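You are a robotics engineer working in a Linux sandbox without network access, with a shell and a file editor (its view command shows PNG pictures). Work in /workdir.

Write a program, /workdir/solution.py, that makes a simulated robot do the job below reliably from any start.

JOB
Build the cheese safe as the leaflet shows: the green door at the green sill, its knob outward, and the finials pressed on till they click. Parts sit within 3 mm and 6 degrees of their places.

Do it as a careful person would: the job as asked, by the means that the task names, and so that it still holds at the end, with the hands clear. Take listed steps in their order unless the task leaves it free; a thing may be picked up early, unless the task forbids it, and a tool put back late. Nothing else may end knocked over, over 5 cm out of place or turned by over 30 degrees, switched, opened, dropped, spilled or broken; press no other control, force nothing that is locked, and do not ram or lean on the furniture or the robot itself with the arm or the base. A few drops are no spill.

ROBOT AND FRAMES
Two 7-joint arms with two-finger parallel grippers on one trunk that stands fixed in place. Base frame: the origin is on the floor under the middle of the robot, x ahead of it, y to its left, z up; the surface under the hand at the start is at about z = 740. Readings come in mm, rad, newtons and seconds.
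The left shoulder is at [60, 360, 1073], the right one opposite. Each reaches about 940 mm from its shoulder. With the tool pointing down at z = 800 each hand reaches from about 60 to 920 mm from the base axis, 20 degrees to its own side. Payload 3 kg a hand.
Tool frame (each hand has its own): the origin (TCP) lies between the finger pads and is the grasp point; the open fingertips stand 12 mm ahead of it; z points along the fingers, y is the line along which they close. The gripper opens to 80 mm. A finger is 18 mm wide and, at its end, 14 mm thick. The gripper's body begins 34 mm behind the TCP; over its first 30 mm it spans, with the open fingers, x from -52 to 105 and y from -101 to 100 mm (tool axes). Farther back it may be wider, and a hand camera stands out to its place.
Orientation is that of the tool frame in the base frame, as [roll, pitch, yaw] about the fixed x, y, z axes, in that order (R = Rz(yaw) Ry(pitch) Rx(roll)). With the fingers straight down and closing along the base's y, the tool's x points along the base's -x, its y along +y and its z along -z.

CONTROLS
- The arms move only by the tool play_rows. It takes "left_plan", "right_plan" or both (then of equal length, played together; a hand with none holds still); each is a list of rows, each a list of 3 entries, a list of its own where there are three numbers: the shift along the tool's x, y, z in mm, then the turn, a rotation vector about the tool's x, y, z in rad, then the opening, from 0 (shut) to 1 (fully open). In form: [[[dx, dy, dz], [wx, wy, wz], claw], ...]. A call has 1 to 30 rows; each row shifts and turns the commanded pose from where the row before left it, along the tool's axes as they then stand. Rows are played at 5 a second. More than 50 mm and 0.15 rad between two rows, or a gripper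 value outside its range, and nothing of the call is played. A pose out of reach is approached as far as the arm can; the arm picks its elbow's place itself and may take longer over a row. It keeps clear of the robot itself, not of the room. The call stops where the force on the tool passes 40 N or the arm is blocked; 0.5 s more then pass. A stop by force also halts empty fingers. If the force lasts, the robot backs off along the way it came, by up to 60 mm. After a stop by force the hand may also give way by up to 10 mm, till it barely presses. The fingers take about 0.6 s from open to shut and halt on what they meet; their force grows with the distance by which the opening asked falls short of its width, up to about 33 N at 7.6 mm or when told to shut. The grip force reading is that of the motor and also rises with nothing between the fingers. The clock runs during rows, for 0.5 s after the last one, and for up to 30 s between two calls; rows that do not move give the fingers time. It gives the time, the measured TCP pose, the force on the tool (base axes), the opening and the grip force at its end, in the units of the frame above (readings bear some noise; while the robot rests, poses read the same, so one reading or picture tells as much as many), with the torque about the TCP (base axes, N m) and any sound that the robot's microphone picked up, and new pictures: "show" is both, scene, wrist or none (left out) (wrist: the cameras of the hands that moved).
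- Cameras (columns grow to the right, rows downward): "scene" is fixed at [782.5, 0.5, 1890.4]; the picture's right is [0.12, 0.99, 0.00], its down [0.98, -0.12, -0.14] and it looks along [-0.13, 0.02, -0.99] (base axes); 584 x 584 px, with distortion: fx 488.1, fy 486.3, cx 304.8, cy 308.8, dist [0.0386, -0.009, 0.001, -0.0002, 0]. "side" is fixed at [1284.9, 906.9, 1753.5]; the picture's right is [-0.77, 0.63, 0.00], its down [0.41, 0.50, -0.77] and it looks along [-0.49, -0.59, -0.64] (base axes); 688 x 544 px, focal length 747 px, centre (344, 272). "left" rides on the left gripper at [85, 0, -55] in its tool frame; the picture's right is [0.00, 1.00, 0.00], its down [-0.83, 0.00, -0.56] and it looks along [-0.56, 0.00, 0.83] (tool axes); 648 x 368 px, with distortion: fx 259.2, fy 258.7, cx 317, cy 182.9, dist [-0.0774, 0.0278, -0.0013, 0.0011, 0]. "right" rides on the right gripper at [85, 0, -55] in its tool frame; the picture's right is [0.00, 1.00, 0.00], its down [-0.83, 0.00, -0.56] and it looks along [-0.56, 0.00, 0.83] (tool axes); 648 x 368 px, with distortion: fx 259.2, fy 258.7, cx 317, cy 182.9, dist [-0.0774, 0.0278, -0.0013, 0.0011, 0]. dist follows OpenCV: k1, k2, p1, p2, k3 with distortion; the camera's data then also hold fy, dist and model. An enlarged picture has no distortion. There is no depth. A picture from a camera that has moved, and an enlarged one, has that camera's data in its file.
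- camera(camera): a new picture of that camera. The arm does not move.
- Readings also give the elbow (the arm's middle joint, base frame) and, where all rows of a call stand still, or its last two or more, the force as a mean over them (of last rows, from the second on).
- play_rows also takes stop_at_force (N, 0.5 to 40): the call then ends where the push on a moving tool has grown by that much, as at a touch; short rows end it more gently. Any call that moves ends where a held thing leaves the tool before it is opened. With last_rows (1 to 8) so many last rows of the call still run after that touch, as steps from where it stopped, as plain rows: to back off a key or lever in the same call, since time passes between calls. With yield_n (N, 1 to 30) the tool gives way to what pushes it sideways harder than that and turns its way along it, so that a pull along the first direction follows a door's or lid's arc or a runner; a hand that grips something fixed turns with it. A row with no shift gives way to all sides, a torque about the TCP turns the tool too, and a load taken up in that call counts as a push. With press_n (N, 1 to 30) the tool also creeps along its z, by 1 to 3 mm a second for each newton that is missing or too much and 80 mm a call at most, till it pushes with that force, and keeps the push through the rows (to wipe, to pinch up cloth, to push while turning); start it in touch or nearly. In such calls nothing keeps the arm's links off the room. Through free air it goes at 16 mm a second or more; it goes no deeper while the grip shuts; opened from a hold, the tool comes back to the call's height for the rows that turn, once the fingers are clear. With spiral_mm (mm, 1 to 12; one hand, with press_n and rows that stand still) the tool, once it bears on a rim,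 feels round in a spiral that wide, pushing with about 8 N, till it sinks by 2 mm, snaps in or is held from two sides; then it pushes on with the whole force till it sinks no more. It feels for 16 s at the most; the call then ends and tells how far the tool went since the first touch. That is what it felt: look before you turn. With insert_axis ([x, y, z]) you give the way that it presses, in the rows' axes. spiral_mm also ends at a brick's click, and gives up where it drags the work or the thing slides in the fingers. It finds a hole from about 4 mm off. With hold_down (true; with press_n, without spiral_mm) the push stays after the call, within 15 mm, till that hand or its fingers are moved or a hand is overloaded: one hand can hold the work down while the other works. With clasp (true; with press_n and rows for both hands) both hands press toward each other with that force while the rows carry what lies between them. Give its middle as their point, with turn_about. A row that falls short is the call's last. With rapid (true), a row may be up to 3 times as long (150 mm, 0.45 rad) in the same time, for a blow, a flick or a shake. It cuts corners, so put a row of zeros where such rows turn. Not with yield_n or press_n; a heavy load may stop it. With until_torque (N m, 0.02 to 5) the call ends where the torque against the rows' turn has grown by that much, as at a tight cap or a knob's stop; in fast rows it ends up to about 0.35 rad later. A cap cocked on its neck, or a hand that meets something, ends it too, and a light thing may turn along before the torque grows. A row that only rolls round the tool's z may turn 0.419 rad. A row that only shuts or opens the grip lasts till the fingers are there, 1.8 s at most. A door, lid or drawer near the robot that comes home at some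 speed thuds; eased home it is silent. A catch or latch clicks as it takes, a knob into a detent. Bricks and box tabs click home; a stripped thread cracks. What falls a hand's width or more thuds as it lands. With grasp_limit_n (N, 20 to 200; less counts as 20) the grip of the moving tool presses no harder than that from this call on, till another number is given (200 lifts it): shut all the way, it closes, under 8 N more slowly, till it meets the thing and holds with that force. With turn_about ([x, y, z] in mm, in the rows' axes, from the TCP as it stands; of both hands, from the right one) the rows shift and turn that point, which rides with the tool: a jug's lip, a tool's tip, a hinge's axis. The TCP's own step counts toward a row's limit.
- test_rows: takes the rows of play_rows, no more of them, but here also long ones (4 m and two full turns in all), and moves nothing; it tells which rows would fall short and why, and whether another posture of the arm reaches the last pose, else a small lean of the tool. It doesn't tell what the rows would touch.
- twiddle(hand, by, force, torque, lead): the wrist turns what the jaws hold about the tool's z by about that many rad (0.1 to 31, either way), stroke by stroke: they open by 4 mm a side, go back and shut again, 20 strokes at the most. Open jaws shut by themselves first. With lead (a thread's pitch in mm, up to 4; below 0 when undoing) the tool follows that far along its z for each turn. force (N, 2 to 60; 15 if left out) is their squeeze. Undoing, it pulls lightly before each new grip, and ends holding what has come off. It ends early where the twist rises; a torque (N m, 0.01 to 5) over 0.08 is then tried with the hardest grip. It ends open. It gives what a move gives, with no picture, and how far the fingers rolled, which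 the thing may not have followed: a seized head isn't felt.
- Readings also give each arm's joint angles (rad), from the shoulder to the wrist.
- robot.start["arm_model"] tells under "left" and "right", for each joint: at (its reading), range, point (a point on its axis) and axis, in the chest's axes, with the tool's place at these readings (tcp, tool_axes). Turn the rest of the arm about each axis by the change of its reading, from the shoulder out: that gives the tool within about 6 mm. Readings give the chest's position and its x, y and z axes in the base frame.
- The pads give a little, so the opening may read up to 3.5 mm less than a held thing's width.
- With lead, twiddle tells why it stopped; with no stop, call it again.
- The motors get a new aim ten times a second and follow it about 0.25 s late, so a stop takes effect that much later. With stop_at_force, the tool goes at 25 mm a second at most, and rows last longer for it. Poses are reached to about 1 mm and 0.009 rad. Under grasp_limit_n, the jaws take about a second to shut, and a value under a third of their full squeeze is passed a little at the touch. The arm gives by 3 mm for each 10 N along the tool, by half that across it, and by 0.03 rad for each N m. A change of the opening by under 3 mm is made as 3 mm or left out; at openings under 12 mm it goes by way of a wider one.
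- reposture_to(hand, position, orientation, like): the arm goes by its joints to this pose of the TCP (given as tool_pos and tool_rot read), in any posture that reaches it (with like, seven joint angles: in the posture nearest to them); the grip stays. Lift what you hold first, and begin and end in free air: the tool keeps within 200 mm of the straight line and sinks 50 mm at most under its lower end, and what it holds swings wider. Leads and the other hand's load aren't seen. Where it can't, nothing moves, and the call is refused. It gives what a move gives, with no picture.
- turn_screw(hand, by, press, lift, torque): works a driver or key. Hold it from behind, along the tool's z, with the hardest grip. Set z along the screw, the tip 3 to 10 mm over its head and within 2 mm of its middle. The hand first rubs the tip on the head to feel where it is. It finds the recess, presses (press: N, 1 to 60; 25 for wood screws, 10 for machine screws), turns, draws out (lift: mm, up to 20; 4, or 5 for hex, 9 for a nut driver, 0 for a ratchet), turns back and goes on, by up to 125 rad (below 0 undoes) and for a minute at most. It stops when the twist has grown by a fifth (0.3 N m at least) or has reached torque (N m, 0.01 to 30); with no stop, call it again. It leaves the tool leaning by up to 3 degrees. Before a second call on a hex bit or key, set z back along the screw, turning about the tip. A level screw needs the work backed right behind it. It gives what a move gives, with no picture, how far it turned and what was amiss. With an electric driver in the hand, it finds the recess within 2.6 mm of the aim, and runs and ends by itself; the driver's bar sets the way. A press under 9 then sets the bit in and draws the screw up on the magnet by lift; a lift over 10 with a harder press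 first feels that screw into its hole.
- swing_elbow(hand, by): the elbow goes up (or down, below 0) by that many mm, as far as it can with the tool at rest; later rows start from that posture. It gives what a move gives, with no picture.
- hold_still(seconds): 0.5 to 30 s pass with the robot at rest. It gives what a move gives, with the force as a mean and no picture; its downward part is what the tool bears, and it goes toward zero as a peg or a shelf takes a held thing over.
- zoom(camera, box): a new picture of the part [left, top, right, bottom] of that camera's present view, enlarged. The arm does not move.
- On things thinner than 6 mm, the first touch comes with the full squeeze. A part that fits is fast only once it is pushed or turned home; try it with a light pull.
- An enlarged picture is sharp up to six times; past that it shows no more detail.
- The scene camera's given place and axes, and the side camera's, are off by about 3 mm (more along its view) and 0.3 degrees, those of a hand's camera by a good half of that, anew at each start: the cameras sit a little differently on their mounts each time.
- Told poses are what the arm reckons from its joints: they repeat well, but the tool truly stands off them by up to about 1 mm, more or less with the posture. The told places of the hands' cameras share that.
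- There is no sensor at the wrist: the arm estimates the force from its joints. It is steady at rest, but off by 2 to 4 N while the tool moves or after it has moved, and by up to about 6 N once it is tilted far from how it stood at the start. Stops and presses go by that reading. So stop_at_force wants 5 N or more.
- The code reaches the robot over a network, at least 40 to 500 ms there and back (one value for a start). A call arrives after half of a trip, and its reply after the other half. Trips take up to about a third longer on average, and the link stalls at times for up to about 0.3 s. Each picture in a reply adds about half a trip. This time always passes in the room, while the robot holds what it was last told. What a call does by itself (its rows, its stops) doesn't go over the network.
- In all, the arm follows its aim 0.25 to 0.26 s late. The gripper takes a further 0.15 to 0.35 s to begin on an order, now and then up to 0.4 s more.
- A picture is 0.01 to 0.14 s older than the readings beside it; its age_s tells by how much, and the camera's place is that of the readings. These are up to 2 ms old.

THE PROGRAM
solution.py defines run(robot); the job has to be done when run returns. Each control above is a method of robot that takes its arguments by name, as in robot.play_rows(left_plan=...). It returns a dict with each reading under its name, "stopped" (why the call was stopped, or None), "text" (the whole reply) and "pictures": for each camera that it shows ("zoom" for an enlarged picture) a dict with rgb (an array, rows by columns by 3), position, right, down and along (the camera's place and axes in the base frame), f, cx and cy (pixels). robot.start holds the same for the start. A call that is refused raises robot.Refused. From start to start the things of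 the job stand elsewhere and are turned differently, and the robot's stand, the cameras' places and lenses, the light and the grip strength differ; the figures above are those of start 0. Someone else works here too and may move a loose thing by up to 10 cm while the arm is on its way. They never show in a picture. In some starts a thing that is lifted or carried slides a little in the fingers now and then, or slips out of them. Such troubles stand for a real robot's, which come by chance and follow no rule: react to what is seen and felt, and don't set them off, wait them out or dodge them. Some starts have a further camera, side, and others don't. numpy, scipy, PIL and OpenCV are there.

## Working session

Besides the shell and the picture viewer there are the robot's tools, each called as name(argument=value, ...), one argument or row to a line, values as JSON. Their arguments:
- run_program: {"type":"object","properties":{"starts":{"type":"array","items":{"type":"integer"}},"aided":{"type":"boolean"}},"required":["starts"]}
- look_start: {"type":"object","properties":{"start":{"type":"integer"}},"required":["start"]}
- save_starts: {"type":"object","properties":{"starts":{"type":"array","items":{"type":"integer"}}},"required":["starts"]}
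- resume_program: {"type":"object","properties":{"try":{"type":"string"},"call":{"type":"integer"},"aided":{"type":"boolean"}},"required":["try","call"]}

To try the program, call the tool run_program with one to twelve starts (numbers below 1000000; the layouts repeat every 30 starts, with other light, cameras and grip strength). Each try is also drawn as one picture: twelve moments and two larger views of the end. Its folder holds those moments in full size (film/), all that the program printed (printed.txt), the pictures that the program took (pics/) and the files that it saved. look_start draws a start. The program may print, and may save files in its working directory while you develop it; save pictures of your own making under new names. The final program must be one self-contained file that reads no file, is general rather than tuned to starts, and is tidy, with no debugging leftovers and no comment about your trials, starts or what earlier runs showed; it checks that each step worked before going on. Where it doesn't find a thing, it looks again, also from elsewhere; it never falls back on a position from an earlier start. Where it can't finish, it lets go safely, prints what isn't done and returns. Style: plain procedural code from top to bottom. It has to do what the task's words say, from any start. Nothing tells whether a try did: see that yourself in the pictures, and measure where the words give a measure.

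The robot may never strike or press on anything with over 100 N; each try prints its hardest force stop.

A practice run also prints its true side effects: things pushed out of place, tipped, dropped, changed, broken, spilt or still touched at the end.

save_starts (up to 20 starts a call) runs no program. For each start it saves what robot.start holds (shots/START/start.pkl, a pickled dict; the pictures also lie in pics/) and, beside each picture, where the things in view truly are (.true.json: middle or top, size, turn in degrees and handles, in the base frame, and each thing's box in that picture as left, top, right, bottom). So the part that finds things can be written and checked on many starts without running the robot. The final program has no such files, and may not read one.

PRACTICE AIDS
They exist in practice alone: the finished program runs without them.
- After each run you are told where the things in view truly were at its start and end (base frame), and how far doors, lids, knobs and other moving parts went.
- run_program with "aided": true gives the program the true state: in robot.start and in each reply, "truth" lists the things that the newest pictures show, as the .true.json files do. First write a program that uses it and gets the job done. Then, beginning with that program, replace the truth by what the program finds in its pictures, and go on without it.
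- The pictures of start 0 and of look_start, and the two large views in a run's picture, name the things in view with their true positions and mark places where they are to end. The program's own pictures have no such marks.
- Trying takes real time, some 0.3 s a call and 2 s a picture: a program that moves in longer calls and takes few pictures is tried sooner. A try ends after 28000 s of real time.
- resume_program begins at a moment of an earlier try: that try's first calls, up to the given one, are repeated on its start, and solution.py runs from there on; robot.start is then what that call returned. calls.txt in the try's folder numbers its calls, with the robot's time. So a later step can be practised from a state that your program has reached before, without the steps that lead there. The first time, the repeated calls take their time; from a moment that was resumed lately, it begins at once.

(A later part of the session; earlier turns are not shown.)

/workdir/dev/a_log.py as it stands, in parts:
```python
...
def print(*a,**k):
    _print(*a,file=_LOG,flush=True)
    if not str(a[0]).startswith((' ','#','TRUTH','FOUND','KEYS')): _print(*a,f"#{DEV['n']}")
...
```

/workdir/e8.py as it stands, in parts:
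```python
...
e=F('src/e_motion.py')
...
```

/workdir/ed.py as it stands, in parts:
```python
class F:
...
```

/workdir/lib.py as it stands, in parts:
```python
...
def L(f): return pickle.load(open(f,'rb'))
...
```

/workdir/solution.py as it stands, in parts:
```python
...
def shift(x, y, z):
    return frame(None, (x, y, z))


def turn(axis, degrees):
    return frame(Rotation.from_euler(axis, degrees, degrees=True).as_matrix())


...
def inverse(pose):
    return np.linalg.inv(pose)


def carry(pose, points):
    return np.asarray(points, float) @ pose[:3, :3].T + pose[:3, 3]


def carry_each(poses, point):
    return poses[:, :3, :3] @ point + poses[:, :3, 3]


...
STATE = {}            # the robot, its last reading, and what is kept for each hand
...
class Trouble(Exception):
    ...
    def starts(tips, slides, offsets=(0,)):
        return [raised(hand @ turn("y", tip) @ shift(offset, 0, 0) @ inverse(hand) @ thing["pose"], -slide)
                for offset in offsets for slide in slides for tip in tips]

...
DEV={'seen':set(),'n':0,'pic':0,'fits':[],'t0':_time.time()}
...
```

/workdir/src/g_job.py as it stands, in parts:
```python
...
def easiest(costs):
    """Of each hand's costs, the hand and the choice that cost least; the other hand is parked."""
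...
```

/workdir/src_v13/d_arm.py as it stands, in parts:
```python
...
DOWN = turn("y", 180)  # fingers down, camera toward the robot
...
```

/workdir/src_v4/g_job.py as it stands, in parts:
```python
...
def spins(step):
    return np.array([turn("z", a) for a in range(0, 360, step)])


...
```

resume_program(
  try="044_start46",
  call=615,
  aided=true,
)

```text
start 46: the program ran to its end; ended at 1795 s after 153 calls; force stops 0; side effects: none; picture: runs/048_start46/film.png
truly, at the start (base frame, mm): cheese safe floor middle [705.0, -62.0, 752.0], turned 98.0 degrees; grooved post middle [775.0, -245.0, 844.0], turned 90.0 degrees; grooved post middle [705.0, -245.0, 844.0], turned 180.0 degrees; grooved post middle [635.0, -245.0, 844.0], turned 90.0 degrees; grooved post middle [565.0, -245.0, 844.0], turned 0.0 degrees; gauze door middle [781.0, -385.0, 821.0], turned 90.0 degrees; gauze panel middle [705.0, -385.0, 821.0], turned 90.0 degrees; gauze panel middle [635.0, -385.0, 821.0], turned 90.0 degrees; gauze panel middle [565.0, -385.0, 821.0], turned 90.0 degrees; cheese safe roof middle [640.0, 205.0, 789.0], turned 90.0 degrees; wooden finial middle [788.0, 115.0, 768.0], turned 90.0 degrees; wooden finial middle [788.0, 175.0, 768.0], turned 90.0 degrees; wooden finial middle [788.0, 235.0, 768.0], turned 90.0 degrees; wooden finial middle [789.0, 311.0, 764.0], turned -11.0 degrees; leaflet middle [405.0, 226.0, 873.0], turned 89.0 degrees; roof board middle [670.0, 205.0, 751.0], turned 90.0 degrees
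truly, at the end (base frame, mm): cheese safe floor middle [817.0, -65.0, 752.0], turned 87.0 degrees; grooved post middle [741.0, 19.0, 842.0], turned -93.0 degrees; grooved post middle [893.0, -149.0, 842.0], turned 87.0 degrees; grooved post middle [901.0, 11.0, 842.0], turned 177.0 degrees; grooved post middle [733.0, -141.0, 842.0], turned -3.0 degrees; gauze door middle [903.0, -68.0, 833.0], turned 87.0 degrees; gauze panel middle [820.0, 15.0, 833.0], turned -3.0 degrees; gauze panel middle [813.0, -145.0, 833.0], turned -3.0 degrees; gauze panel middle [737.0, -61.0, 833.0], turned 87.0 degrees; cheese safe roof middle [817.0, -64.0, 932.0], turned 87.0 degrees; wooden finial middle [901.0, 11.0, 933.0], turned 88.0 degrees; wooden finial middle [741.0, 19.0, 934.0], turned 83.0 degrees; wooden finial middle [733.0, -141.0, 934.0], turned 91.0 degrees; wooden finial middle [727.0, 59.0, 752.0], turned -122.0 degrees; checked napkin middle [452.0, -484.0, 765.0], its own corners [[430.0, -482.0, 752.0], [431.0, -369.0, 744.0], [450.0, -597.0, 772.0], [417.0, -545.0, 740.0]], 19% lying open; copper jam pan middle [470.0, -960.0, 905.0], turned 90.0 degrees
Taking stock again: the safe had to be slid along #27
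Taking stock again: the safe had to be slid along #60
CARRY finial 4 #81 left c21.0 set_down grip [-9.0, 0.0, 15.0] tilt 23 thick 41 slant 70.0 #81
Taking stock again: the fingers met something near the finial 4 #89
CARRY finial 4 #116 left c10.0 set_down grip [-5.0, -0.0, 15.0] tilt 30 thick 38 slant 70.0 #116
Taking stock again: the left hand did not get where it should: stopped in row 15 (left hand): the held thing left the tool; the commanded pose is now the measured one #126
Taking stock again: the finial 4 slipped out of the fingers #127
Taking stock again: there is no way to take the next finial #152
Not done: the finial 4 is not in place; not every finial has clicked #153
calls 153 sim 1794.5 real 606 #153
```

```bash
cd /workdir; d=$(ls -d runs/* | tail -1); echo $d; grep -E "heard" $d/log.txt | cut -c1-130; grep TRUTH $d/log.txt | cut -c1-50; python3 - $d <<'E'
from lib import *
import sys
C=L('/workdir/'+sys.argv[1]+'/calls.pkl')
for i,(n,k,r) in enumerate(C):
    if n!='play_rows' or k.get('stop_at_force')!=15: continue
    h='left' if 'left_plan' in k else 'right'; p=r[h+'_tool_pos']
    print(i,h,len(k[h+'_plan']),p,'F',r[h+'_force'],r.get('heard'),(r['stopped'] or '')[:20])
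E
```

```text
runs/048_start46
    #25 r [653.8, -65.4, 940.4] F[-1.3, -1.1, 0.4] w26.0 {'stop_at_force': 15} | heard: pop, pop, pop / stopped in row 10 (right h
    #26 r [653.5, -65.6, 940.3] F[1.4, -0.3, -2.6] w56.0 {} | heard: snap
    #55 r [700.2, -64.7, 938.6] F[-4.1, -0.6, 7.5] w25.8 {'stop_at_force': 15} | heard: pop
TRUTH at stock floor [643, -67, 752] 91; post [561
TRUTH at stock floor [817, -65, 752] 87; post [741
TRUTH at stock floor [817, -65, 752] 87; post [741
TRUTH at stock floor [817, -65, 752] 87; post [741
24 right 30 [653.8, -65.4, 940.4] F [-1.3, -1.1, 0.4] pop, pop, pop stopped in row 10 (r
54 right 30 [700.2, -64.7, 938.6] F [-4.1, -0.6, 7.5] pop 
55 right 30 [758.8, -64.6, 938.7] F [-6.2, -0.8, 6.5] None 
56 right 30 [816.3, -64.9, 938.7] F [-4.3, -1.7, 7.8] None 
```

```bash
cd /workdir && cp g_roofpress.bak src/g_job.py && cat > e13.py <<'E'
from ed import F
g=F('src/g_job.py')
g('''    """Slides the roofed safe with the fingertips. They press on the roof's trailing side, so that it does not tip."""''',
'''    """Slides the roofed safe with the fingertips. They press on the roof's trailing side, so that it does not tip.
    A finial that comes loose on the way is heard, and pressed on again at the end."""''')
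g('''    ease = 0.5 * (88 - carry(inverse(back), carry_each(starts, [0, 0, 12]))[:, 0]) / 16 + 4 * (1 + starts[:, 2, 2])
    ease += 2 * np.abs(starts[:, :3, 1] @ back[:3, 0])
''','''    leads = carry(inverse(back), carry_each(starts, [0, 0, 12]))[:, 0]
    effort = 4 * (1 + starts[:, 2, 2]) + 2 * np.abs(starts[:, :3, 1] @ back[:3, 0]) - leads / 32
''')
g('''easiest({hand: ease + sum(''','''easiest({hand: effort + sum(''')
g('''        if STATE["setbacks"] > 2:
            slide_safe_for''','''        if STATE["setbacks"] > 3:
            slide_safe_for''')
g('PATIENCE = 8          #','PATIENCE = 10         #')
E
python3 e13.py && ./build.sh && cp solution.py before_wrap.py && cat > wrap.py <<'E'
import glob,io,tokenize,ast
W=132
def breaks(src):
    out={}; stack=[]; prev=None
    for t in tokenize.generate_tokens(io.StringIO(src).readline):
        if t.type in (tokenize.NL,tokenize.NEWLINE,tokenize.COMMENT): prev=None; continue
        if prev and stack and t.start[1]>prev.end[1] and prev.end[0]==t.start[0]:
            kind=0 if t.string=='for' else 1 if prev.string==',' else 2 if t.string in('if','and','or') else 3 if t.string=='+' else None
            if kind is not None and not (prev.string==',' and stack[-1][1]): out.setdefault(t.start[0],[]).append((len(stack),kind,t.start[1],stack[-1][0]))
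        if t.type==tokenize.NAME and stack and t.string in('for','lambda'): stack[-1][1]=True
        if t.string in('in',':') and stack: stack[-1][1]=False
        if t.type==tokenize.OP and t.string in '([{': stack.append([t.end[1],False])
        if t.type==tokenize.OP and t.string in ')]}': stack.pop()
        prev=t
    return out
for f in sorted(glob.glob('src/*.py')):
    src=open(f).read(); lines=src.split('\n'); B=breaks(src)
    for n in range(len(lines),0,-1):
        l=lines[n-1]
        if len(l)<=W: continue
        c=[b for b in B.get(n,[]) if 45<b[2]<=W and b[3]+len(l)-b[2]<=W and b[3]<75 and b[2]-b[3]>15 and b[0]<=2]
        if c:
            d,k,col,ind=min(c,key=lambda b:(b[0],b[1],-b[2]))
            lines[n-1:n]=[l[:col].rstrip(),' '*ind+l[col:]]
        else: print(f[4],n,len(l),l.strip())
    new='\n'.join(lines); assert ast.dump(ast.parse(new))==ast.dump(ast.parse(src)); open(f,'w').write(new)
E
python3 wrap.py
```

```text
2272 solution.py
c 106 145 """The green patch of the picture that lies nearest to the point, as a mask, or None. Patches that touch are parted where they are narrow."""
d 191 154 grips: (cost, the tool's pose on the thing, its turns that leave it looking the same, thickness); goals: (cost, pose, the step that ends the move)."""
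d 140 134 """The tool's poses drawn back: for the first slant mm along the fingers, then as straight up as what lies between them allows."""
d 54 134 """A cost for postures near a joint's end or full stretch, or with the elbow behind the stand; infinite where they will not do."""
e 213 135 poses = np.array([shift(middle[0], middle[1], HIGH + 90) @ turn("z", -yaw * SIDE[hand]) @ shift(-400, 0, 0) @ DOWN @ turn("y", -25)
f 5 138 PARTS = [f"post {k}" for k in (1, 2, 3, 4)] + [f"panel {k}" for k in (1, 2, 3)] + ["door", "roof"] + [f"finial {k}" for k in (1, 2, 3, 4)]
g 595 135 """Shares out the free seats among the loose parts so that all are within reach; parts out of the rack and hard ones come first."""
g 545 148 """Of these poses of the fingertips on a lying post, the hand and the pose that slide it farthest that way without tipping it, and the shift."""
g 464 136 """Moves of as few standing posts as may be, to free seats or into the rack, after which something is possible with a fallen one."""
g 27 157 each_of([middle @ shift(0, 0, height) @ turn("z", yaw)], spins(180), [DOWN @ turn("y", tilt) @ turn("x", roll) for tilt in range(-60, 61, 10)]),
```

```bash
cd /workdir && cat > e14.py <<'E'
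from ed import F
c=F('src/c_search.py'); d=F('src/d_arm.py'); e=F('src/e_motion.py'); f=F('src/f_find.py'); g=F('src/g_job.py')
c('as a mask, or None. Patches that','as a mask, or None.\n    Patches that')
d('the same, thickness); goals:','the same, thickness);\n    goals:')
d("for the first slant mm along the fingers, then as","for the first slant mm along the fingers,\n    then as")
d("behind the stand; infinite","behind the stand;\n    infinite")
e('''@ shift(-400, 0, 0) @ DOWN @ turn("y", -25)
                      for yaw''','''@ shift(-400, 0, 0)
                      @ DOWN @ turn("y", -25) for yaw''')
f('''PARTS = [f"post {k}" for k in (1, 2, 3, 4)] + [f"panel {k}" for k in (1, 2, 3)] + ["door", "roof"] + [f"finial {k}" for k in (1, 2, 3, 4)]''',
'''PARTS = ([f"post {k}" for k in (1, 2, 3, 4)] + [f"panel {k}" for k in (1, 2, 3)] + ["door", "roof"]
         + [f"finial {k}" for k in (1, 2, 3, 4)])''')
g("are within reach; parts out","are within reach;\n    parts out")
g("farthest that way without tipping it,","farthest that way\n    without tipping it,")
g("into the rack, after which","into the rack,\n    after which")
g('''turn("z", yaw)], spins(180), [DOWN @ turn("y", tilt) @ turn("x", roll)''','''turn("z", yaw)], spins(180),
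                     [DOWN @ turn("y", tilt) @ turn("x", roll)''')
E
python3 e14.py && ./build.sh && python3 - <<'E'
import ast
def norm(f):
    t=ast.parse(open(f).read())
    for n in ast.walk(t):
        if isinstance(n,ast.FunctionDef) and ast.get_docstring(n): n.body[0].value.value=' '.join(n.body[0].value.value.split())
    return ast.dump(t)
print('same code after wrapping:',norm('/workdir/solution.py')==norm('/workdir/before_wrap.py'))
E
awk '{ if (length>m) m=length } END {print "longest", m}' solution.py; python3 unused.py | grep -v UNDEFINED; sed -n '/^def slide_safe(/,/^def press_finials/p' solution.py; rm -rf src_v14; cp -r src src_v14; cp solution.py solution_v14.py
```

```text
2317 solution.py
same code after wrapping: True
longest 132
unused top ['run']
twice []
surface_seen unused {'cost'}
long Counter({120: 81, 130: 12})
def slide_safe(change):
    """Slides the roofed safe with the fingertips. They press on the roof's trailing side, so that it does not tip.
    A finial that comes loose on the way is heard, and pressed on again at the end."""
    back = along(UP, carry(THINGS["roof"]["pose"], [0, 0, ROOF_THICK]), -change[:3, 3])
    starts = each_of([back @ shift(lead, 0, 0) for lead in (88, 72, 56)], spins(30), FINGERTIPS[::2])
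    leads = carry(inverse(back), carry_each(starts, [0, 0, 12]))[:, 0]
    effort = 4 * (1 + starts[:, 2, 2]) + 2 * np.abs(starts[:, :3, 1] @ back[:3, 0]) - leads / 32
    ends = (raised(starts, 4), obstacles_but()), (raised(change @ starts, 4), obstacles_but(*built()))
    hand, best = easiest({hand: effort + sum(pose_costs(hand, poses, 20, obstacles) for poses, obstacles in ends)
                          for hand in HANDS})
    drag_out("floor", hand, starts[best], change, 18, 20)
    set_pose("floor", at_height(levelled(THINGS["floor"]["pose"]), TABLE + FLOOR_THICK))


def slide_safe_for(choices):
    """Slides the safe along the lane between rack and roof board, if that makes one of the choices possible."""
    floor, rack = THINGS["floor"]["pose"], THINGS["rack"]["pose"]
    lane = rack[:3, 0] * np.sign(rack[:3, 0] @ THINGS["board"]["pose"][:3, 0])
    for name in loose("finial"):
        THINGS[name]["on"] = "roof" if THINGS[name]["pose"][2, 3] > TABLE + POST_HIGH else None
    riders = ["floor"] + [name for name, thing in THINGS.items() if thing["on"] in ("floor", "roof")]
    lengths = np.array([-35, 30, 90, 150]) - (floor - rack)[:3, 3] @ lane
    for length in sorted(lengths[np.abs(lengths) > 25], key=abs):
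        steps = np.array([shift(*lane * part) for part in np.linspace(0, length, 12)])
        if gaps(steps @ floor, FLOOR["bulk"], boxes_but(*riders)).min() > -3:
            slid = {name: steps[-1] @ THINGS[name]["pose"] for name in riders}
            if supposing(slid, lambda: any(next(way(name), None) for name, way in choices)):
                slide_safe(steps[-1])
                raise Trouble("the safe had to be slid along")


def move_finial():
    """Puts a finial on a pin or, failing that, where it is easier to take. As a last resort the safe makes way."""
    to_seats = partial(plans_to_seats, seat_costs=dict.fromkeys(free_seats("finial"), 0))
    for ways in ([to_seats], [plans_to_ledge, plans_aside]):
        choices = [(name, way) for way in ways for name in loose("finial")]
        if carry_first(choices):
            return
        if STATE["setbacks"] > 3:
            slide_safe_for(choices)
    raise Trouble("there is no way to take the next finial")


def place_finials():
    for name in loose("finial"):
        with suppress(Trouble):
            inspect_finial(name)
    for _ in range(16):
        if not free_seats("finial"):
            return
        move_finial()
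    raise Trouble("the finials would not all go on")


def press_finials():
```

```bash
cd /workdir && sed -n '/^def surface_seen/,/^def /p' solution.py | grep -n cost; cmp solution.py solution_v14.py && grep -c "DEV\|pickle" solution.py
```

```text
9:    costs = np.zeros((len(heights),) + pixels.shape[:2], np.float32)
10:    for cost, z in zip(costs, heights):
15:            cost += miss / total / (len(views) - 1)
16:    best = costs.argmin(0)
17:    rival = np.where(np.abs(np.arange(len(heights))[:, None, None] - best) > 4, costs, 9).min(0)
18:    return eye + rays * np.where(costs.min(0) < np.minimum(0.35, 0.6 * rival), eye[2] - heights[best], np.nan)[..., None]
0
```

run_program(
  starts=[54,55,56,57,58,59,60,61,62,63,64,65],
  aided=false,
)

```text
start 54: the program ran to its end; ended at 877 s after 462 calls; force stops 0; side effects: none; picture: runs/049_start54/film.png
truly, at the start (base frame, mm): cheese safe floor middle [637.0, -22.0, 752.0], turned 89.0 degrees; grooved post middle [725.0, -195.0, 844.0], turned 90.0 degrees; grooved post middle [655.0, -195.0, 844.0], turned 180.0 degrees; grooved post middle [585.0, -195.0, 844.0], turned 90.0 degrees; grooved post middle [515.0, -195.0, 844.0], turned 0.0 degrees; gauze door middle [731.0, -335.0, 821.0], turned 90.0 degrees; gauze panel middle [655.0, -335.0, 821.0], turned 90.0 degrees; gauze panel middle [585.0, -335.0, 821.0], turned 90.0 degrees; gauze panel middle [515.0, -335.0, 821.0], turned 90.0 degrees; cheese safe roof middle [598.0, 248.0, 789.0], turned 91.0 degrees; wooden finial middle [748.0, 161.0, 768.0], turned 91.0 degrees; wooden finial middle [747.0, 221.0, 768.0], turned 91.0 degrees; wooden finial middle [745.0, 281.0, 768.0], turned 91.0 degrees; wooden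 finial middle [744.0, 341.0, 768.0], turned 91.0 degrees; leaflet middle [363.0, 304.0, 873.0], turned 90.0 degrees; panel board middle [620.0, -295.0, 754.0], turned 90.0 degrees
truly, at the end (base frame, mm): cheese safe floor middle [610.0, -24.0, 752.0], turned 90.0 degrees; grooved post middle [690.0, -104.0, 842.0], turned 90.0 degrees; grooved post middle [530.0, 57.0, 842.0], turned -90.0 degrees; grooved post middle [691.0, 56.0, 842.0], turned 180.0 degrees; grooved post middle [529.0, -103.0, 842.0], turned -1.0 degrees; gauze door middle [696.0, -25.0, 833.0], turned 90.0 degrees; gauze panel middle [610.0, 56.0, 833.0], turned 180.0 degrees; gauze panel middle [609.0, -103.0, 833.0], turned 180.0 degrees; gauze panel middle [530.0, -23.0, 833.0], turned 90.0 degrees; cheese safe roof middle [610.0, -24.0, 932.0], turned 90.0 degrees; wooden finial middle [691.0, 56.0, 933.0], turned 90.0 degrees; wooden finial middle [529.0, -103.0, 933.0], turned 91.0 degrees; wooden finial middle [530.0, 57.0, 933.0], turned 91.0 degrees; wooden finial middle [690.0, -105.0, 933.0], turned 92.0 degrees; copper jam pan middle [420.0, -910.0, 905.0], turned 90.0 degrees; checked napkin middle [402.0, -434.0, 765.0], its own corners [[380.0, -432.0, 752.0], [381.0, -319.0, 744.0], [400.0, -547.0, 772.0], [367.0, -495.0, 740.0]], 19% lying open
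The cheese safe is built.

start 55: the program ran to its end; ended at 1599 s after 686 calls; force stops 0; side effects: none; picture: runs/049_start55/film.png
truly, at the start (base frame, mm): cheese safe floor middle [657.0, -30.0, 752.0], turned -178.0 degrees; grooved post middle [775.0, -195.0, 844.0], turned 90.0 degrees; grooved post middle [705.0, -195.0, 844.0], turned 180.0 degrees; grooved post middle [635.0, -195.0, 844.0], turned 90.0 degrees; grooved post middle [565.0, -195.0, 844.0], turned 0.0 degrees; gauze door middle [781.0, -335.0, 821.0], turned 90.0 degrees; gauze panel middle [705.0, -335.0, 821.0], turned 90.0 degrees; gauze panel middle [635.0, -335.0, 821.0], turned 90.0 degrees; gauze panel middle [565.0, -335.0, 821.0], turned 90.0 degrees; cheese safe roof middle [640.0, 255.0, 789.0], turned 90.0 degrees; wooden finial middle [771.0, 90.0, 752.0], turned 88.0 degrees; wooden finial middle [783.0, 215.0, 764.0], turned 57.0 degrees; wooden finial middle [788.0, 285.0, 768.0], turned 90.0 degrees; wooden finial middle [802.0, 326.0, 764.0], turned -14.0 degrees; copper jam pan middle [470.0, -910.0, 905.0], turned 90.0 degrees; red tea towel middle [338.0, -671.0, 686.0], its own corners [[197.0, -677.0, 538.0], [466.0, -684.0, 529.0], [476.0, -660.0, 603.0], [201.0, -661.0, 596.0]], 6% lying open
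truly, at the end (base frame, mm): cheese safe floor middle [657.0, -30.0, 752.0], turned -178.0 degrees; grooved post middle [579.0, -113.0, 842.0], turned 2.0 degrees; grooved post middle [735.0, 52.0, 842.0], turned -178.0 degrees; grooved post middle [574.0, 48.0, 842.0], turned -89.0 degrees; grooved post middle [739.0, -108.0, 842.0], turned 92.0 degrees; gauze door middle [654.0, 56.0, 833.0], turned -178.0 degrees; gauze panel middle [738.0, -28.0, 833.0], turned 92.0 degrees; gauze panel middle [659.0, -110.0, 833.0], turned 2.0 degrees; gauze panel middle [577.0, -32.0, 833.0], turned 92.0 degrees; cheese safe roof middle [657.0, -31.0, 931.0], turned 92.0 degrees; wooden finial middle [740.0, -108.0, 933.0], turned -71.0 degrees; wooden finial middle [574.0, 48.0, 933.0], turned 106.0 degrees; wooden finial middle [735.0, 52.0, 933.0], turned 91.0 degrees; wooden finial middle [579.0, -113.0, 933.0], turned 109.0 degrees; copper jam pan middle [470.0, -910.0, 905.0], turned 90.0 degrees; checked napkin middle [452.0, -434.0, 765.0], its own corners [[430.0, -432.0, 752.0], [431.0, -319.0, 744.0], [450.0, -547.0, 772.0], [417.0, -495.0, 740.0]], 19% lying open
Taking stock again: the post 4 slipped out of the fingers
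Taking stock again: the post 4 had to be slid out
Taking stock again: the panel 2 has swung in the fingers
The cheese safe is built.

start 56: the program ran to its end; ended at 1622 s after 706 calls; force stops 0; side effects: none; picture: runs/049_start56/film.png
truly, at the start (base frame, mm): cheese safe floor middle [628.0, 84.0, 752.0], turned 90.0 degrees; grooved post middle [725.0, -95.0, 844.0], turned 90.0 degrees; grooved post middle [655.0, -95.0, 844.0], turned 180.0 degrees; grooved post middle [585.0, -95.0, 844.0], turned 90.0 degrees; grooved post middle [515.0, -95.0, 844.0], turned 0.0 degrees; gauze door middle [731.0, -235.0, 821.0], turned 90.0 degrees; gauze panel middle [655.0, -235.0, 821.0], turned 90.0 degrees; gauze panel middle [585.0, -235.0, 821.0], turned 90.0 degrees; gauze panel middle [515.0, -235.0, 821.0], turned 90.0 degrees; cheese safe roof middle [590.0, 355.0, 789.0], turned 90.0 degrees; wooden finial middle [736.0, 209.0, 752.0], turned -90.0 degrees; wooden finial middle [747.0, 310.0, 764.0], turned -85.0 degrees; wooden finial middle [738.0, 385.0, 768.0], turned 90.0 degrees; wooden finial middle [743.0, 439.0, 764.0], turned 25.0 degrees; panel board middle [620.0, -195.0, 754.0], turned 90.0 degrees; leaflet middle [352.0, 430.0, 873.0], turned 91.0 degrees
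truly, at the end (base frame, mm): cheese safe floor middle [759.0, 85.0, 752.0], turned 89.0 degrees; grooved post middle [839.0, 5.0, 842.0], turned 89.0 degrees; grooved post middle [680.0, 166.0, 842.0], turned -91.0 degrees; grooved post middle [841.0, 164.0, 842.0], turned 179.0 degrees; grooved post middle [679.0, 6.0, 842.0], turned -1.0 degrees; gauze door middle [845.0, 84.0, 833.0], turned 89.0 degrees; gauze panel middle [679.0, 86.0, 833.0], turned 89.0 degrees; gauze panel middle [759.0, 6.0, 833.0], turned 179.0 degrees; gauze panel middle [760.0, 165.0, 833.0], turned 179.0 degrees; cheese safe roof middle [759.0, 85.0, 932.0], turned 90.0 degrees; wooden finial middle [679.0, 6.0, 933.0], turned 103.0 degrees; wooden finial middle [839.0, 5.0, 933.0], turned 107.0 degrees; wooden finial middle [841.0, 164.0, 933.0], turned 90.0 degrees; wooden finial middle [680.0, 166.0, 933.0], turned 105.0 degrees; copper jam pan middle [420.0, -810.0, 905.0], turned 90.0 degrees; leaflet middle [352.0, 430.0, 873.0], turned 91.0 degrees
Taking stock again: the finial 1 slipped out of the fingers
Taking stock again: there is no way to take the next finial
Taking stock again: there is no way to take the next finial
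Taking stock again: there is no way to take the next finial
Taking stock again: there is no way to take the next finial
Taking stock again: the safe had to be slid along
Taking stock again: the safe had to be slid along
The cheese safe is built.

start 57: the program ran to its end; ended at 921 s after 465 calls; force stops 0; side effects: none; picture: runs/049_start57/film.png
truly, at the start (base frame, mm): cheese safe floor middle [738.0, -65.0, 752.0], turned 0.0 degrees; grooved post middle [775.0, -245.0, 844.0], turned 90.0 degrees; grooved post middle [705.0, -245.0, 844.0], turned 180.0 degrees; grooved post middle [635.0, -245.0, 844.0], turned 90.0 degrees; grooved post middle [565.0, -245.0, 844.0], turned 0.0 degrees; gauze door middle [781.0, -385.0, 821.0], turned 90.0 degrees; gauze panel middle [705.0, -385.0, 821.0], turned 90.0 degrees; gauze panel middle [635.0, -385.0, 821.0], turned 90.0 degrees; gauze panel middle [565.0, -385.0, 821.0], turned 90.0 degrees; cheese safe roof middle [640.0, 205.0, 789.0], turned 90.0 degrees; wooden finial middle [788.0, 115.0, 768.0], turned 90.0 degrees; wooden finial middle [788.0, 175.0, 768.0], turned 90.0 degrees; wooden finial middle [782.0, 217.0, 764.0], turned -71.0 degrees; wooden finial middle [788.0, 295.0, 768.0], turned 90.0 degrees; roof board middle [670.0, 205.0, 751.0], turned 90.0 degrees; leaflet middle [403.0, 262.0, 873.0], turned 91.0 degrees
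truly, at the end (base frame, mm): cheese safe floor middle [653.0, -67.0, 752.0], turned -1.0 degrees; grooved post middle [574.0, 13.0, 842.0], turned -91.0 degrees; grooved post middle [732.0, -148.0, 842.0], turned 88.0 degrees; grooved post middle [734.0, 12.0, 842.0], turned 179.0 degrees; grooved post middle [573.0, -147.0, 842.0], turned -1.0 degrees; gauze door middle [652.0, -153.0, 833.0], turned -1.0 degrees; gauze panel middle [654.0, 13.0, 833.0], turned 179.0 degrees; gauze panel middle [574.0, -67.0, 833.0], turned 89.0 degrees; gauze panel middle [734.0, -69.0, 833.0], turned 89.0 degrees; cheese safe roof middle [654.0, -67.0, 932.0], turned 89.0 degrees; wooden finial middle [734.0, 12.0, 933.0], turned 90.0 degrees; wooden finial middle [573.0, -147.0, 933.0], turned 89.0 degrees; wooden finial middle [732.0, -148.0, 933.0], turned 103.0 degrees; wooden finial middle [574.0, 13.0, 933.0], turned 90.0 degrees; checked napkin middle [452.0, -484.0, 765.0], its own corners [[430.0, -482.0, 752.0], [431.0, -369.0, 744.0], [450.0, -597.0, 772.0], [417.0, -545.0, 740.0]], 19% lying open; copper jam pan middle [470.0, -960.0, 905.0], turned 90.0 degrees
The cheese safe is built.

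start 58: the program ran to its end; ended at 1031 s after 496 calls; force stops 0; side effects: none; picture: runs/049_start58/film.png
truly, at the start (base frame, mm): cheese safe floor middle [696.0, 25.0, 752.0], turned 96.0 degrees; grooved post middle [775.0, -145.0, 844.0], turned 90.0 degrees; grooved post middle [705.0, -145.0, 844.0], turned 180.0 degrees; grooved post middle [635.0, -145.0, 844.0], turned 90.0 degrees; grooved post middle [565.0, -145.0, 844.0], turned 0.0 degrees; gauze door middle [781.0, -285.0, 821.0], turned 90.0 degrees; gauze panel middle [705.0, -285.0, 821.0], turned 90.0 degrees; gauze panel middle [635.0, -285.0, 821.0], turned 90.0 degrees; gauze panel middle [565.0, -285.0, 821.0], turned 90.0 degrees; cheese safe roof middle [640.0, 305.0, 789.0], turned 90.0 degrees; wooden finial middle [795.0, 190.0, 764.0], turned -123.0 degrees; wooden finial middle [798.0, 257.0, 764.0], turned 69.0 degrees; wooden finial middle [788.0, 335.0, 768.0], turned 90.0 degrees; wooden finial middle [788.0, 395.0, 768.0], turned 90.0 degrees; panel board middle [670.0, -245.0, 754.0], turned 90.0 degrees; checked napkin middle [452.0, -384.0, 765.0], its own corners [[430.0, -382.0, 752.0], [431.0, -269.0, 744.0], [450.0, -497.0, 772.0], [417.0, -445.0, 740.0]], 19% lying open
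truly, at the end (base frame, mm): cheese safe floor middle [640.0, 28.0, 752.0], turned 93.0 degrees; grooved post middle [556.0, 104.0, 842.0], turned -88.0 degrees; grooved post middle [724.0, -48.0, 842.0], turned 93.0 degrees; grooved post middle [564.0, -56.0, 842.0], turned 2.0 degrees; grooved post middle [716.0, 112.0, 842.0], turned -177.0 degrees; gauze door middle [726.0, 32.0, 833.0], turned 93.0 degrees; gauze panel middle [644.0, -53.0, 833.0], turned 3.0 degrees; gauze panel middle [560.0, 23.0, 833.0], turned 93.0 degrees; gauze panel middle [637.0, 108.0, 833.0], turned 3.0 degrees; cheese safe roof middle [641.0, 28.0, 932.0], turned 93.0 degrees; wooden finial middle [564.0, -56.0, 933.0], turned 79.0 degrees; wooden finial middle [724.0, -48.0, 933.0], turned 112.0 degrees; wooden finial middle [716.0, 112.0, 933.0], turned 94.0 degrees; wooden finial middle [556.0, 104.0, 933.0], turned 93.0 degrees; copper jam pan middle [470.0, -860.0, 905.0], turned 90.0 degrees; leaflet middle [399.0, 374.0, 873.0], turned 91.0 degrees
The cheese safe is built.

start 59: the program ran to its end; ended at 1219 s after 552 calls; force stops 3, the hardest at 40 N; side effects: none; picture: runs/049_start59/film.png
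truly, at the start (base frame, mm): cheese safe floor middle [716.0, 10.0, 752.0], turned -93.0 degrees; grooved post middle [575.0, 195.0, 844.0], turned -90.0 degrees; grooved post middle [645.0, 195.0, 844.0], turned 0.0 degrees; grooved post middle [715.0, 195.0, 844.0], turned -90.0 degrees; grooved post middle [785.0, 195.0, 844.0], turned 180.0 degrees; gauze door middle [569.0, 335.0, 821.0], turned -90.0 degrees; gauze panel middle [645.0, 335.0, 821.0], turned -90.0 degrees; gauze panel middle [715.0, 335.0, 821.0], turned -90.0 degrees; gauze panel middle [785.0, 335.0, 821.0], turned -90.0 degrees; cheese safe roof middle [705.0, -257.0, 789.0], turned -89.0 degrees; wooden finial middle [564.0, -114.0, 752.0], turned 92.0 degrees; wooden finial middle [557.0, -229.0, 768.0], turned -89.0 degrees; wooden finial middle [555.0, -269.0, 764.0], turned 175.0 degrees; wooden finial middle [567.0, -328.0, 764.0], turned -154.0 degrees; panel board middle [680.0, 295.0, 754.0], turned -90.0 degrees; roof board middle [675.0, -258.0, 751.0], turned -89.0 degrees
truly, at the end (base frame, mm): cheese safe floor middle [665.0, 12.0, 752.0], turned -91.0 degrees; grooved post middle [586.0, 93.0, 842.0], turned -91.0 degrees; grooved post middle [584.0, -66.0, 842.0], turned 0.0 degrees; grooved post middle [744.0, -69.0, 842.0], turned 89.0 degrees; grooved post middle [746.0, 91.0, 842.0], turned 179.0 degrees; gauze door middle [579.0, 14.0, 833.0], turned -91.0 degrees; gauze panel middle [667.0, 92.0, 833.0], turned -1.0 degrees; gauze panel middle [665.0, -67.0, 833.0], turned -1.0 degrees; gauze panel middle [745.0, 11.0, 833.0], turned -91.0 degrees; cheese safe roof middle [666.0, 12.0, 932.0], turned -91.0 degrees; wooden finial middle [746.0, 91.0, 933.0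], turned -16.0 degrees; wooden finial middle [744.0, -69.0, 933.0], turned -90.0 degrees; wooden finial middle [584.0, -66.0, 933.0], turned -77.0 degrees; wooden finial middle [586.0, 93.0, 933.0], turned -166.0 degrees
The cheese safe is built.

start 60: the program ran to its end; ended at 1919 s after 619 calls; force stops 0; side effects: none; picture: runs/049_start60/film.png
truly, at the start (base frame, mm): cheese safe floor middle [612.0, 49.0, 752.0], turned 96.0 degrees; grooved post middle [725.0, -145.0, 844.0], turned 90.0 degrees; grooved post middle [655.0, -145.0, 844.0], turned 180.0 degrees; grooved post middle [585.0, -145.0, 844.0], turned 90.0 degrees; grooved post middle [515.0, -145.0, 844.0], turned 0.0 degrees; gauze door middle [731.0, -285.0, 821.0], turned 90.0 degrees; gauze panel middle [655.0, -285.0, 821.0], turned 90.0 degrees; gauze panel middle [585.0, -285.0, 821.0], turned 90.0 degrees; gauze panel middle [515.0, -285.0, 821.0], turned 90.0 degrees; cheese safe roof middle [593.0, 314.0, 789.0], turned 87.0 degrees; wooden finial middle [737.0, 217.0, 768.0], turned 87.0 degrees; wooden finial middle [740.0, 277.0, 768.0], turned 87.0 degrees; wooden finial middle [743.0, 337.0, 768.0], turned 87.0 degrees; wooden finial middle [745.0, 397.0, 768.0], turned 87.0 degrees; leaflet middle [350.0, 365.0, 873.0], turned 90.0 degrees; panel board middle [620.0, -245.0, 754.0], turned 90.0 degrees
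truly, at the end (base frame, mm): cheese safe floor middle [612.0, 49.0, 752.0], turned 96.0 degrees; grooved post middle [699.0, -23.0, 842.0], turned 96.0 degrees; grooved post middle [455.0, 248.0, 757.0], turned 178.0 degrees; grooved post middle [683.0, 137.0, 842.0], turned -174.0 degrees; grooved post middle [540.0, -39.0, 842.0], turned 6.0 degrees; gauze door middle [731.0, -285.0, 821.0], turned 90.0 degrees; gauze panel middle [655.0, -285.0, 821.0], turned 90.0 degrees; gauze panel middle [585.0, -285.0, 821.0], turned 90.0 degrees; gauze panel middle [515.0, -285.0, 821.0], turned 90.0 degrees; cheese safe roof middle [593.0, 314.0, 789.0], turned 87.0 degrees; wooden finial middle [737.0, 217.0, 768.0], turned 87.0 degrees; wooden finial middle [740.0, 277.0, 768.0], turned 87.0 degrees; wooden finial middle [743.0, 337.0, 768.0], turned 87.0 degrees; wooden finial middle [745.0, 397.0, 768.0], turned 87.0 degrees; copper jam pan middle [420.0, -860.0, 905.0], turned 90.0 degrees; leaflet middle [350.0, 365.0, 873.0], turned 90.0 degrees
Taking stock again: the post 3 slipped out of the fingers
Taking stock again: there is no way to take the next part
Taking stock again: there is no way to take the next part
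Taking stock again: there is no way to take the next part
Taking stock again: there is no way to take the next part
Taking stock again: there is no way to take the next part
Taking stock again: there is no way to take the next part
Taking stock again: there is no way to take the next part
Taking stock again: there is no way to take the next part
Taking stock again: there is no way to take the next part
Taking stock again: there is no way to take the next part
Taking stock again: there is no way to take the next part
Not done: the post 3 is not in place; the panel 1 is not in place; the panel 2 is not in place; the panel 3 is not in place; the door is not in place; the roof is not in place; the finial 1 is not in place; the finial 2 is not in place; the finial 3 is not in place; the finial 4 is not in place; not every finial has clicked

start 61: the program ran to its end; ended at 802 s after 424 calls; force stops 0; side effects: none; picture: runs/049_start61/film.png
truly, at the start (base frame, mm): cheese safe floor middle [650.0, -121.0, 752.0], turned 96.0 degrees; grooved post middle [775.0, -295.0, 844.0], turned 90.0 degrees; grooved post middle [705.0, -295.0, 844.0], turned 180.0 degrees; grooved post middle [635.0, -295.0, 844.0], turned 90.0 degrees; grooved post middle [565.0, -295.0, 844.0], turned 0.0 degrees; gauze door middle [781.0, -435.0, 821.0], turned 90.0 degrees; gauze panel middle [705.0, -435.0, 821.0], turned 90.0 degrees; gauze panel middle [635.0, -435.0, 821.0], turned 90.0 degrees; gauze panel middle [565.0, -435.0, 821.0], turned 90.0 degrees; cheese safe roof middle [642.0, 141.0, 789.0], turned 92.0 degrees; wooden finial middle [793.0, 56.0, 768.0], turned 92.0 degrees; wooden finial middle [791.0, 116.0, 768.0], turned 92.0 degrees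; wooden finial middle [789.0, 176.0, 768.0], turned 92.0 degrees; wooden finial middle [787.0, 236.0, 768.0], turned 92.0 degrees; roof board middle [672.0, 142.0, 751.0], turned 92.0 degrees; leaflet middle [396.0, 208.0, 873.0], turned 91.0 degrees
truly, at the end (base frame, mm): cheese safe floor middle [650.0, -121.0, 752.0], turned 96.0 degrees; grooved post middle [738.0, -192.0, 842.0], turned 96.0 degrees; grooved post middle [561.0, -51.0, 842.0], turned -84.0 degrees; grooved post middle [720.0, -33.0, 842.0], turned -172.0 degrees; grooved post middle [579.0, -210.0, 842.0], turned 7.0 degrees; gauze door middle [735.0, -112.0, 833.0], turned 96.0 degrees; gauze panel middle [571.0, -131.0, 833.0], turned 97.0 degrees; gauze panel middle [641.0, -42.0, 833.0], turned 7.0 degrees; gauze panel middle [659.0, -201.0, 833.0], turned 6.0 degrees; cheese safe roof middle [650.0, -121.0, 932.0], turned 96.0 degrees; wooden finial middle [720.0, -33.0, 933.0], turned 98.0 degrees; wooden finial middle [579.0, -210.0, 933.0], turned 99.0 degrees; wooden finial middle [738.0, -192.0, 933.0], turned 100.0 degrees; wooden finial middle [561.0, -50.0, 933.0], turned 97.0 degrees; checked napkin middle [452.0, -534.0, 765.0], its own corners [[430.0, -532.0, 752.0], [431.0, -419.0, 744.0], [450.0, -647.0, 772.0], [417.0, -595.0, 740.0]], 19% lying open
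The cheese safe is built.

start 62: the program ran to its end; ended at 1538 s after 742 calls; force stops 0; side effects: none; picture: runs/049_start62/film.png
truly, at the start (base frame, mm): cheese safe floor middle [754.0, 20.0, 752.0], turned -90.0 degrees; grooved post middle [775.0, -145.0, 844.0], turned 90.0 degrees; grooved post middle [705.0, -145.0, 844.0], turned 180.0 degrees; grooved post middle [635.0, -145.0, 844.0], turned 90.0 degrees; grooved post middle [565.0, -145.0, 844.0], turned 0.0 degrees; gauze door middle [781.0, -285.0, 821.0], turned 90.0 degrees; gauze panel middle [705.0, -285.0, 821.0], turned 90.0 degrees; gauze panel middle [635.0, -285.0, 821.0], turned 90.0 degrees; gauze panel middle [565.0, -285.0, 821.0], turned 90.0 degrees; cheese safe roof middle [640.0, 305.0, 789.0], turned 90.0 degrees; wooden finial middle [776.0, 201.0, 764.0], turned -42.0 degrees; wooden finial middle [788.0, 275.0, 768.0], turned 90.0 degrees; wooden finial middle [788.0, 335.0, 768.0], turned 90.0 degrees; wooden finial middle [788.0, 395.0, 768.0], turned 90.0 degrees; panel board middle [670.0, -245.0, 754.0], turned 90.0 degrees; roof board middle [670.0, 305.0, 751.0], turned 90.0 degrees
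truly, at the end (base frame, mm): cheese safe floor middle [653.0, 26.0, 752.0], turned -90.0 degrees; grooved post middle [573.0, -54.0, 842.0], turned 0.0 degrees; grooved post middle [733.0, 106.0, 842.0], turned -180.0 degrees; grooved post middle [733.0, -54.0, 842.0], turned 90.0 degrees; grooved post middle [572.0, 106.0, 842.0], turned -90.0 degrees; gauze door middle [568.0, 27.0, 833.0], turned -90.0 degrees; gauze panel middle [654.0, 106.0, 833.0], turned 0.0 degrees; gauze panel middle [733.0, 26.0, 833.0], turned 90.0 degrees; gauze panel middle [653.0, -53.0, 833.0], turned 0.0 degrees; cheese safe roof middle [653.0, 26.0, 932.0], turned 90.0 degrees; wooden finial middle [733.0, -54.0, 933.0], turned 80.0 degrees; wooden finial middle [733.0, 106.0, 933.0], turned 91.0 degrees; wooden finial middle [573.0, 106.0, 933.0], turned 91.0 degrees; wooden finial middle [573.0, -54.0, 933.0], turned 91.0 degrees; copper jam pan middle [470.0, -860.0, 905.0], turned 90.0 degrees; leaflet middle [398.0, 369.0, 873.0], turned 89.0 degrees
Taking stock again: the post 1 slipped out of the fingers
Taking stock again: the panel 3 has swung in the fingers
Taking stock again: the finial 4 is not where it was
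The cheese safe is built.

start 63: the program ran to its end; ended at 1276 s after 585 calls; force stops 0; side effects: none; picture: runs/049_start63/film.png
truly, at the start (base frame, mm): cheese safe floor middle [709.0, 44.0, 752.0], turned -174.0 degrees; grooved post middle [775.0, -145.0, 844.0], turned 90.0 degrees; grooved post middle [705.0, -145.0, 844.0], turned 180.0 degrees; grooved post middle [635.0, -145.0, 844.0], turned 90.0 degrees; grooved post middle [565.0, -145.0, 844.0], turned 0.0 degrees; gauze door middle [781.0, -285.0, 821.0], turned 90.0 degrees; gauze panel middle [705.0, -285.0, 821.0], turned 90.0 degrees; gauze panel middle [635.0, -285.0, 821.0], turned 90.0 degrees; gauze panel middle [565.0, -285.0, 821.0], turned 90.0 degrees; cheese safe roof middle [640.0, 305.0, 789.0], turned 90.0 degrees; wooden finial middle [779.0, 223.0, 764.0], turned -50.0 degrees; wooden finial middle [788.0, 275.0, 768.0], turned 90.0 degrees; wooden finial middle [788.0, 335.0, 768.0], turned 90.0 degrees; wooden finial middle [784.0, 377.0, 764.0], turned -160.0 degrees; copper jam pan middle [470.0, -860.0, 905.0], turned 90.0 degrees; leaflet middle [406.0, 346.0, 873.0], turned 90.0 degrees
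truly, at the end (base frame, mm): cheese safe floor middle [655.0, 36.0, 752.0], turned -172.0 degrees; grooved post middle [746.0, -32.0, 842.0], turned 98.0 degrees; grooved post middle [564.0, 104.0, 842.0], turned -82.0 degrees; grooved post middle [587.0, -55.0, 842.0], turned 8.0 degrees; grooved post middle [722.0, 127.0, 842.0], turned -172.0 degrees; gauze door middle [643.0, 121.0, 833.0], turned -172.0 degrees; gauze panel middle [667.0, -43.0, 833.0], turned 8.0 degrees; gauze panel middle [576.0, 24.0, 833.0], turned 98.0 degrees; gauze panel middle [734.0, 47.0, 833.0], turned 98.0 degrees; cheese safe roof middle [655.0, 36.0, 932.0], turned 98.0 degrees; wooden finial middle [564.0, 104.0, 933.0], turned 96.0 degrees; wooden finial middle [746.0, -32.0, 933.0], turned 111.0 degrees; wooden finial middle [722.0, 127.0, 933.0], turned 98.0 degrees; wooden finial middle [587.0, -55.0, 933.0], turned 125.0 degrees; copper jam pan middle [470.0, -860.0, 905.0], turned 90.0 degrees; leaflet middle [406.0, 346.0, 873.0], turned 90.0 degrees
Taking stock again: the finial 2 is not where it was
Taking stock again: there is no way to take the next finial
The cheese safe is built.

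start 64: the program ran to its end; ended at 1033 s after 506 calls; force stops 0; side effects: none; picture: runs/049_start64/film.png
truly, at the start (base frame, mm): cheese safe floor middle [528.0, -60.0, 752.0], turned 94.0 degrees; grooved post middle [675.0, -245.0, 844.0], turned 90.0 degrees; grooved post middle [605.0, -245.0, 844.0], turned 180.0 degrees; grooved post middle [535.0, -245.0, 844.0], turned 90.0 degrees; grooved post middle [465.0, -245.0, 844.0], turned 0.0 degrees; gauze door middle [681.0, -385.0, 821.0], turned 90.0 degrees; gauze panel middle [605.0, -385.0, 821.0], turned 90.0 degrees; gauze panel middle [535.0, -385.0, 821.0], turned 90.0 degrees; gauze panel middle [465.0, -385.0, 821.0], turned 90.0 degrees; cheese safe roof middle [540.0, 202.0, 789.0], turned 91.0 degrees; wooden finial middle [690.0, 116.0, 768.0], turned 91.0 degrees; wooden finial middle [688.0, 176.0, 768.0], turned 91.0 degrees; wooden finial middle [687.0, 236.0, 768.0], turned 91.0 degrees; wooden finial middle [685.0, 296.0, 768.0], turned 91.0 degrees; panel board middle [570.0, -345.0, 754.0], turned 90.0 degrees; roof board middle [570.0, 203.0, 751.0], turned 91.0 degrees
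truly, at the end (base frame, mm): cheese safe floor middle [528.0, -60.0, 752.0], turned 94.0 degrees; grooved post middle [603.0, 24.0, 842.0], turned -176.0 degrees; grooved post middle [613.0, -136.0, 842.0], turned 94.0 degrees; grooved post middle [443.0, 15.0, 842.0], turned -86.0 degrees; grooved post middle [453.0, -145.0, 842.0], turned 3.0 degrees; gauze door middle [614.0, -56.0, 833.0], turned 94.0 degrees; gauze panel middle [523.0, 19.0, 833.0], turned 3.0 degrees; gauze panel middle [534.0, -140.0, 833.0], turned 4.0 degrees; gauze panel middle [449.0, -65.0, 833.0], turned 94.0 degrees; cheese safe roof middle [528.0, -61.0, 932.0], turned 94.0 degrees; wooden finial middle [603.0, 24.0, 933.0], turned 94.0 degrees; wooden finial middle [453.0, -145.0, 933.0], turned 94.0 degrees; wooden finial middle [613.0, -136.0, 933.0], turned 95.0 degrees; wooden finial middle [443.0, 15.0, 933.0], turned 95.0 degrees; checked napkin middle [352.0, -484.0, 765.0], its own corners [[330.0, -482.0, 752.0], [331.0, -369.0, 744.0], [350.0, -597.0, 772.0], [317.0, -545.0, 740.0]], 19% lying open; copper jam pan middle [370.0, -960.0, 905.0], turned 90.0 degrees
Taking stock again: the rack was not found
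Taking stock again: the rack was not found
Taking stock again: the rack was not found
Taking stock again: the rack was not found
Taking stock again: the rack was not found
Taking stock again: the rack was not found
Taking stock again: the rack was not found
Taking stock again: the rack was not found
The cheese safe is built.

start 65: the program ran to its end; ended at 1048 s after 494 calls; force stops 0; side effects: none; picture: runs/049_start65/film.png
truly, at the start (base frame, mm): cheese safe floor middle [623.0, 27.0, 752.0], turned 88.0 degrees; grooved post middle [675.0, -145.0, 844.0], turned 90.0 degrees; grooved post middle [605.0, -145.0, 844.0], turned 180.0 degrees; grooved post middle [535.0, -145.0, 844.0], turned 90.0 degrees; grooved post middle [465.0, -145.0, 844.0], turned 0.0 degrees; gauze door middle [681.0, -285.0, 821.0], turned 90.0 degrees; gauze panel middle [605.0, -285.0, 821.0], turned 90.0 degrees; gauze panel middle [535.0, -285.0, 821.0], turned 90.0 degrees; gauze panel middle [465.0, -285.0, 821.0], turned 90.0 degrees; cheese safe roof middle [544.0, 289.0, 789.0], turned 91.0 degrees; wooden finial middle [694.0, 201.0, 768.0], turned 91.0 degrees; wooden finial middle [693.0, 261.0, 768.0], turned 91.0 degrees; wooden finial middle [692.0, 321.0, 768.0], turned 91.0 degrees; wooden finial middle [689.0, 366.0, 764.0], turned -81.0 degrees; roof board middle [574.0, 289.0, 751.0], turned 91.0 degrees; panel board middle [570.0, -245.0, 754.0], turned 90.0 degrees
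truly, at the end (base frame, mm): cheese safe floor middle [623.0, 27.0, 752.0], turned 88.0 degrees; grooved post middle [700.0, -55.0, 842.0], turned 88.0 degrees; grooved post middle [545.0, 110.0, 842.0], turned -92.0 degrees; grooved post middle [540.0, -50.0, 842.0], turned -2.0 degrees; grooved post middle [706.0, 104.0, 842.0], turned 178.0 degrees; gauze door middle [709.0, 25.0, 833.0], turned 88.0 degrees; gauze panel middle [620.0, -52.0, 833.0], turned 178.0 degrees; gauze panel middle [542.0, 30.0, 833.0], turned 88.0 degrees; gauze panel middle [625.0, 107.0, 833.0], turned 178.0 degrees; cheese safe roof middle [623.0, 27.0, 932.0], turned 88.0 degrees; wooden finial middle [706.0, 104.0, 933.0], turned 88.0 degrees; wooden finial middle [540.0, -50.0, 933.0], turned 89.0 degrees; wooden finial middle [545.0, 110.0, 933.0], turned 90.0 degrees; wooden finial middle [700.0, -55.0, 933.0], turned -78.0 degrees; copper jam pan middle [370.0, -860.0, 905.0], turned 90.0 degrees; leaflet middle [302.0, 367.0, 873.0], turned 92.0 degrees
Taking stock again: the finial 2 is not where it was
The cheese safe is built.
```

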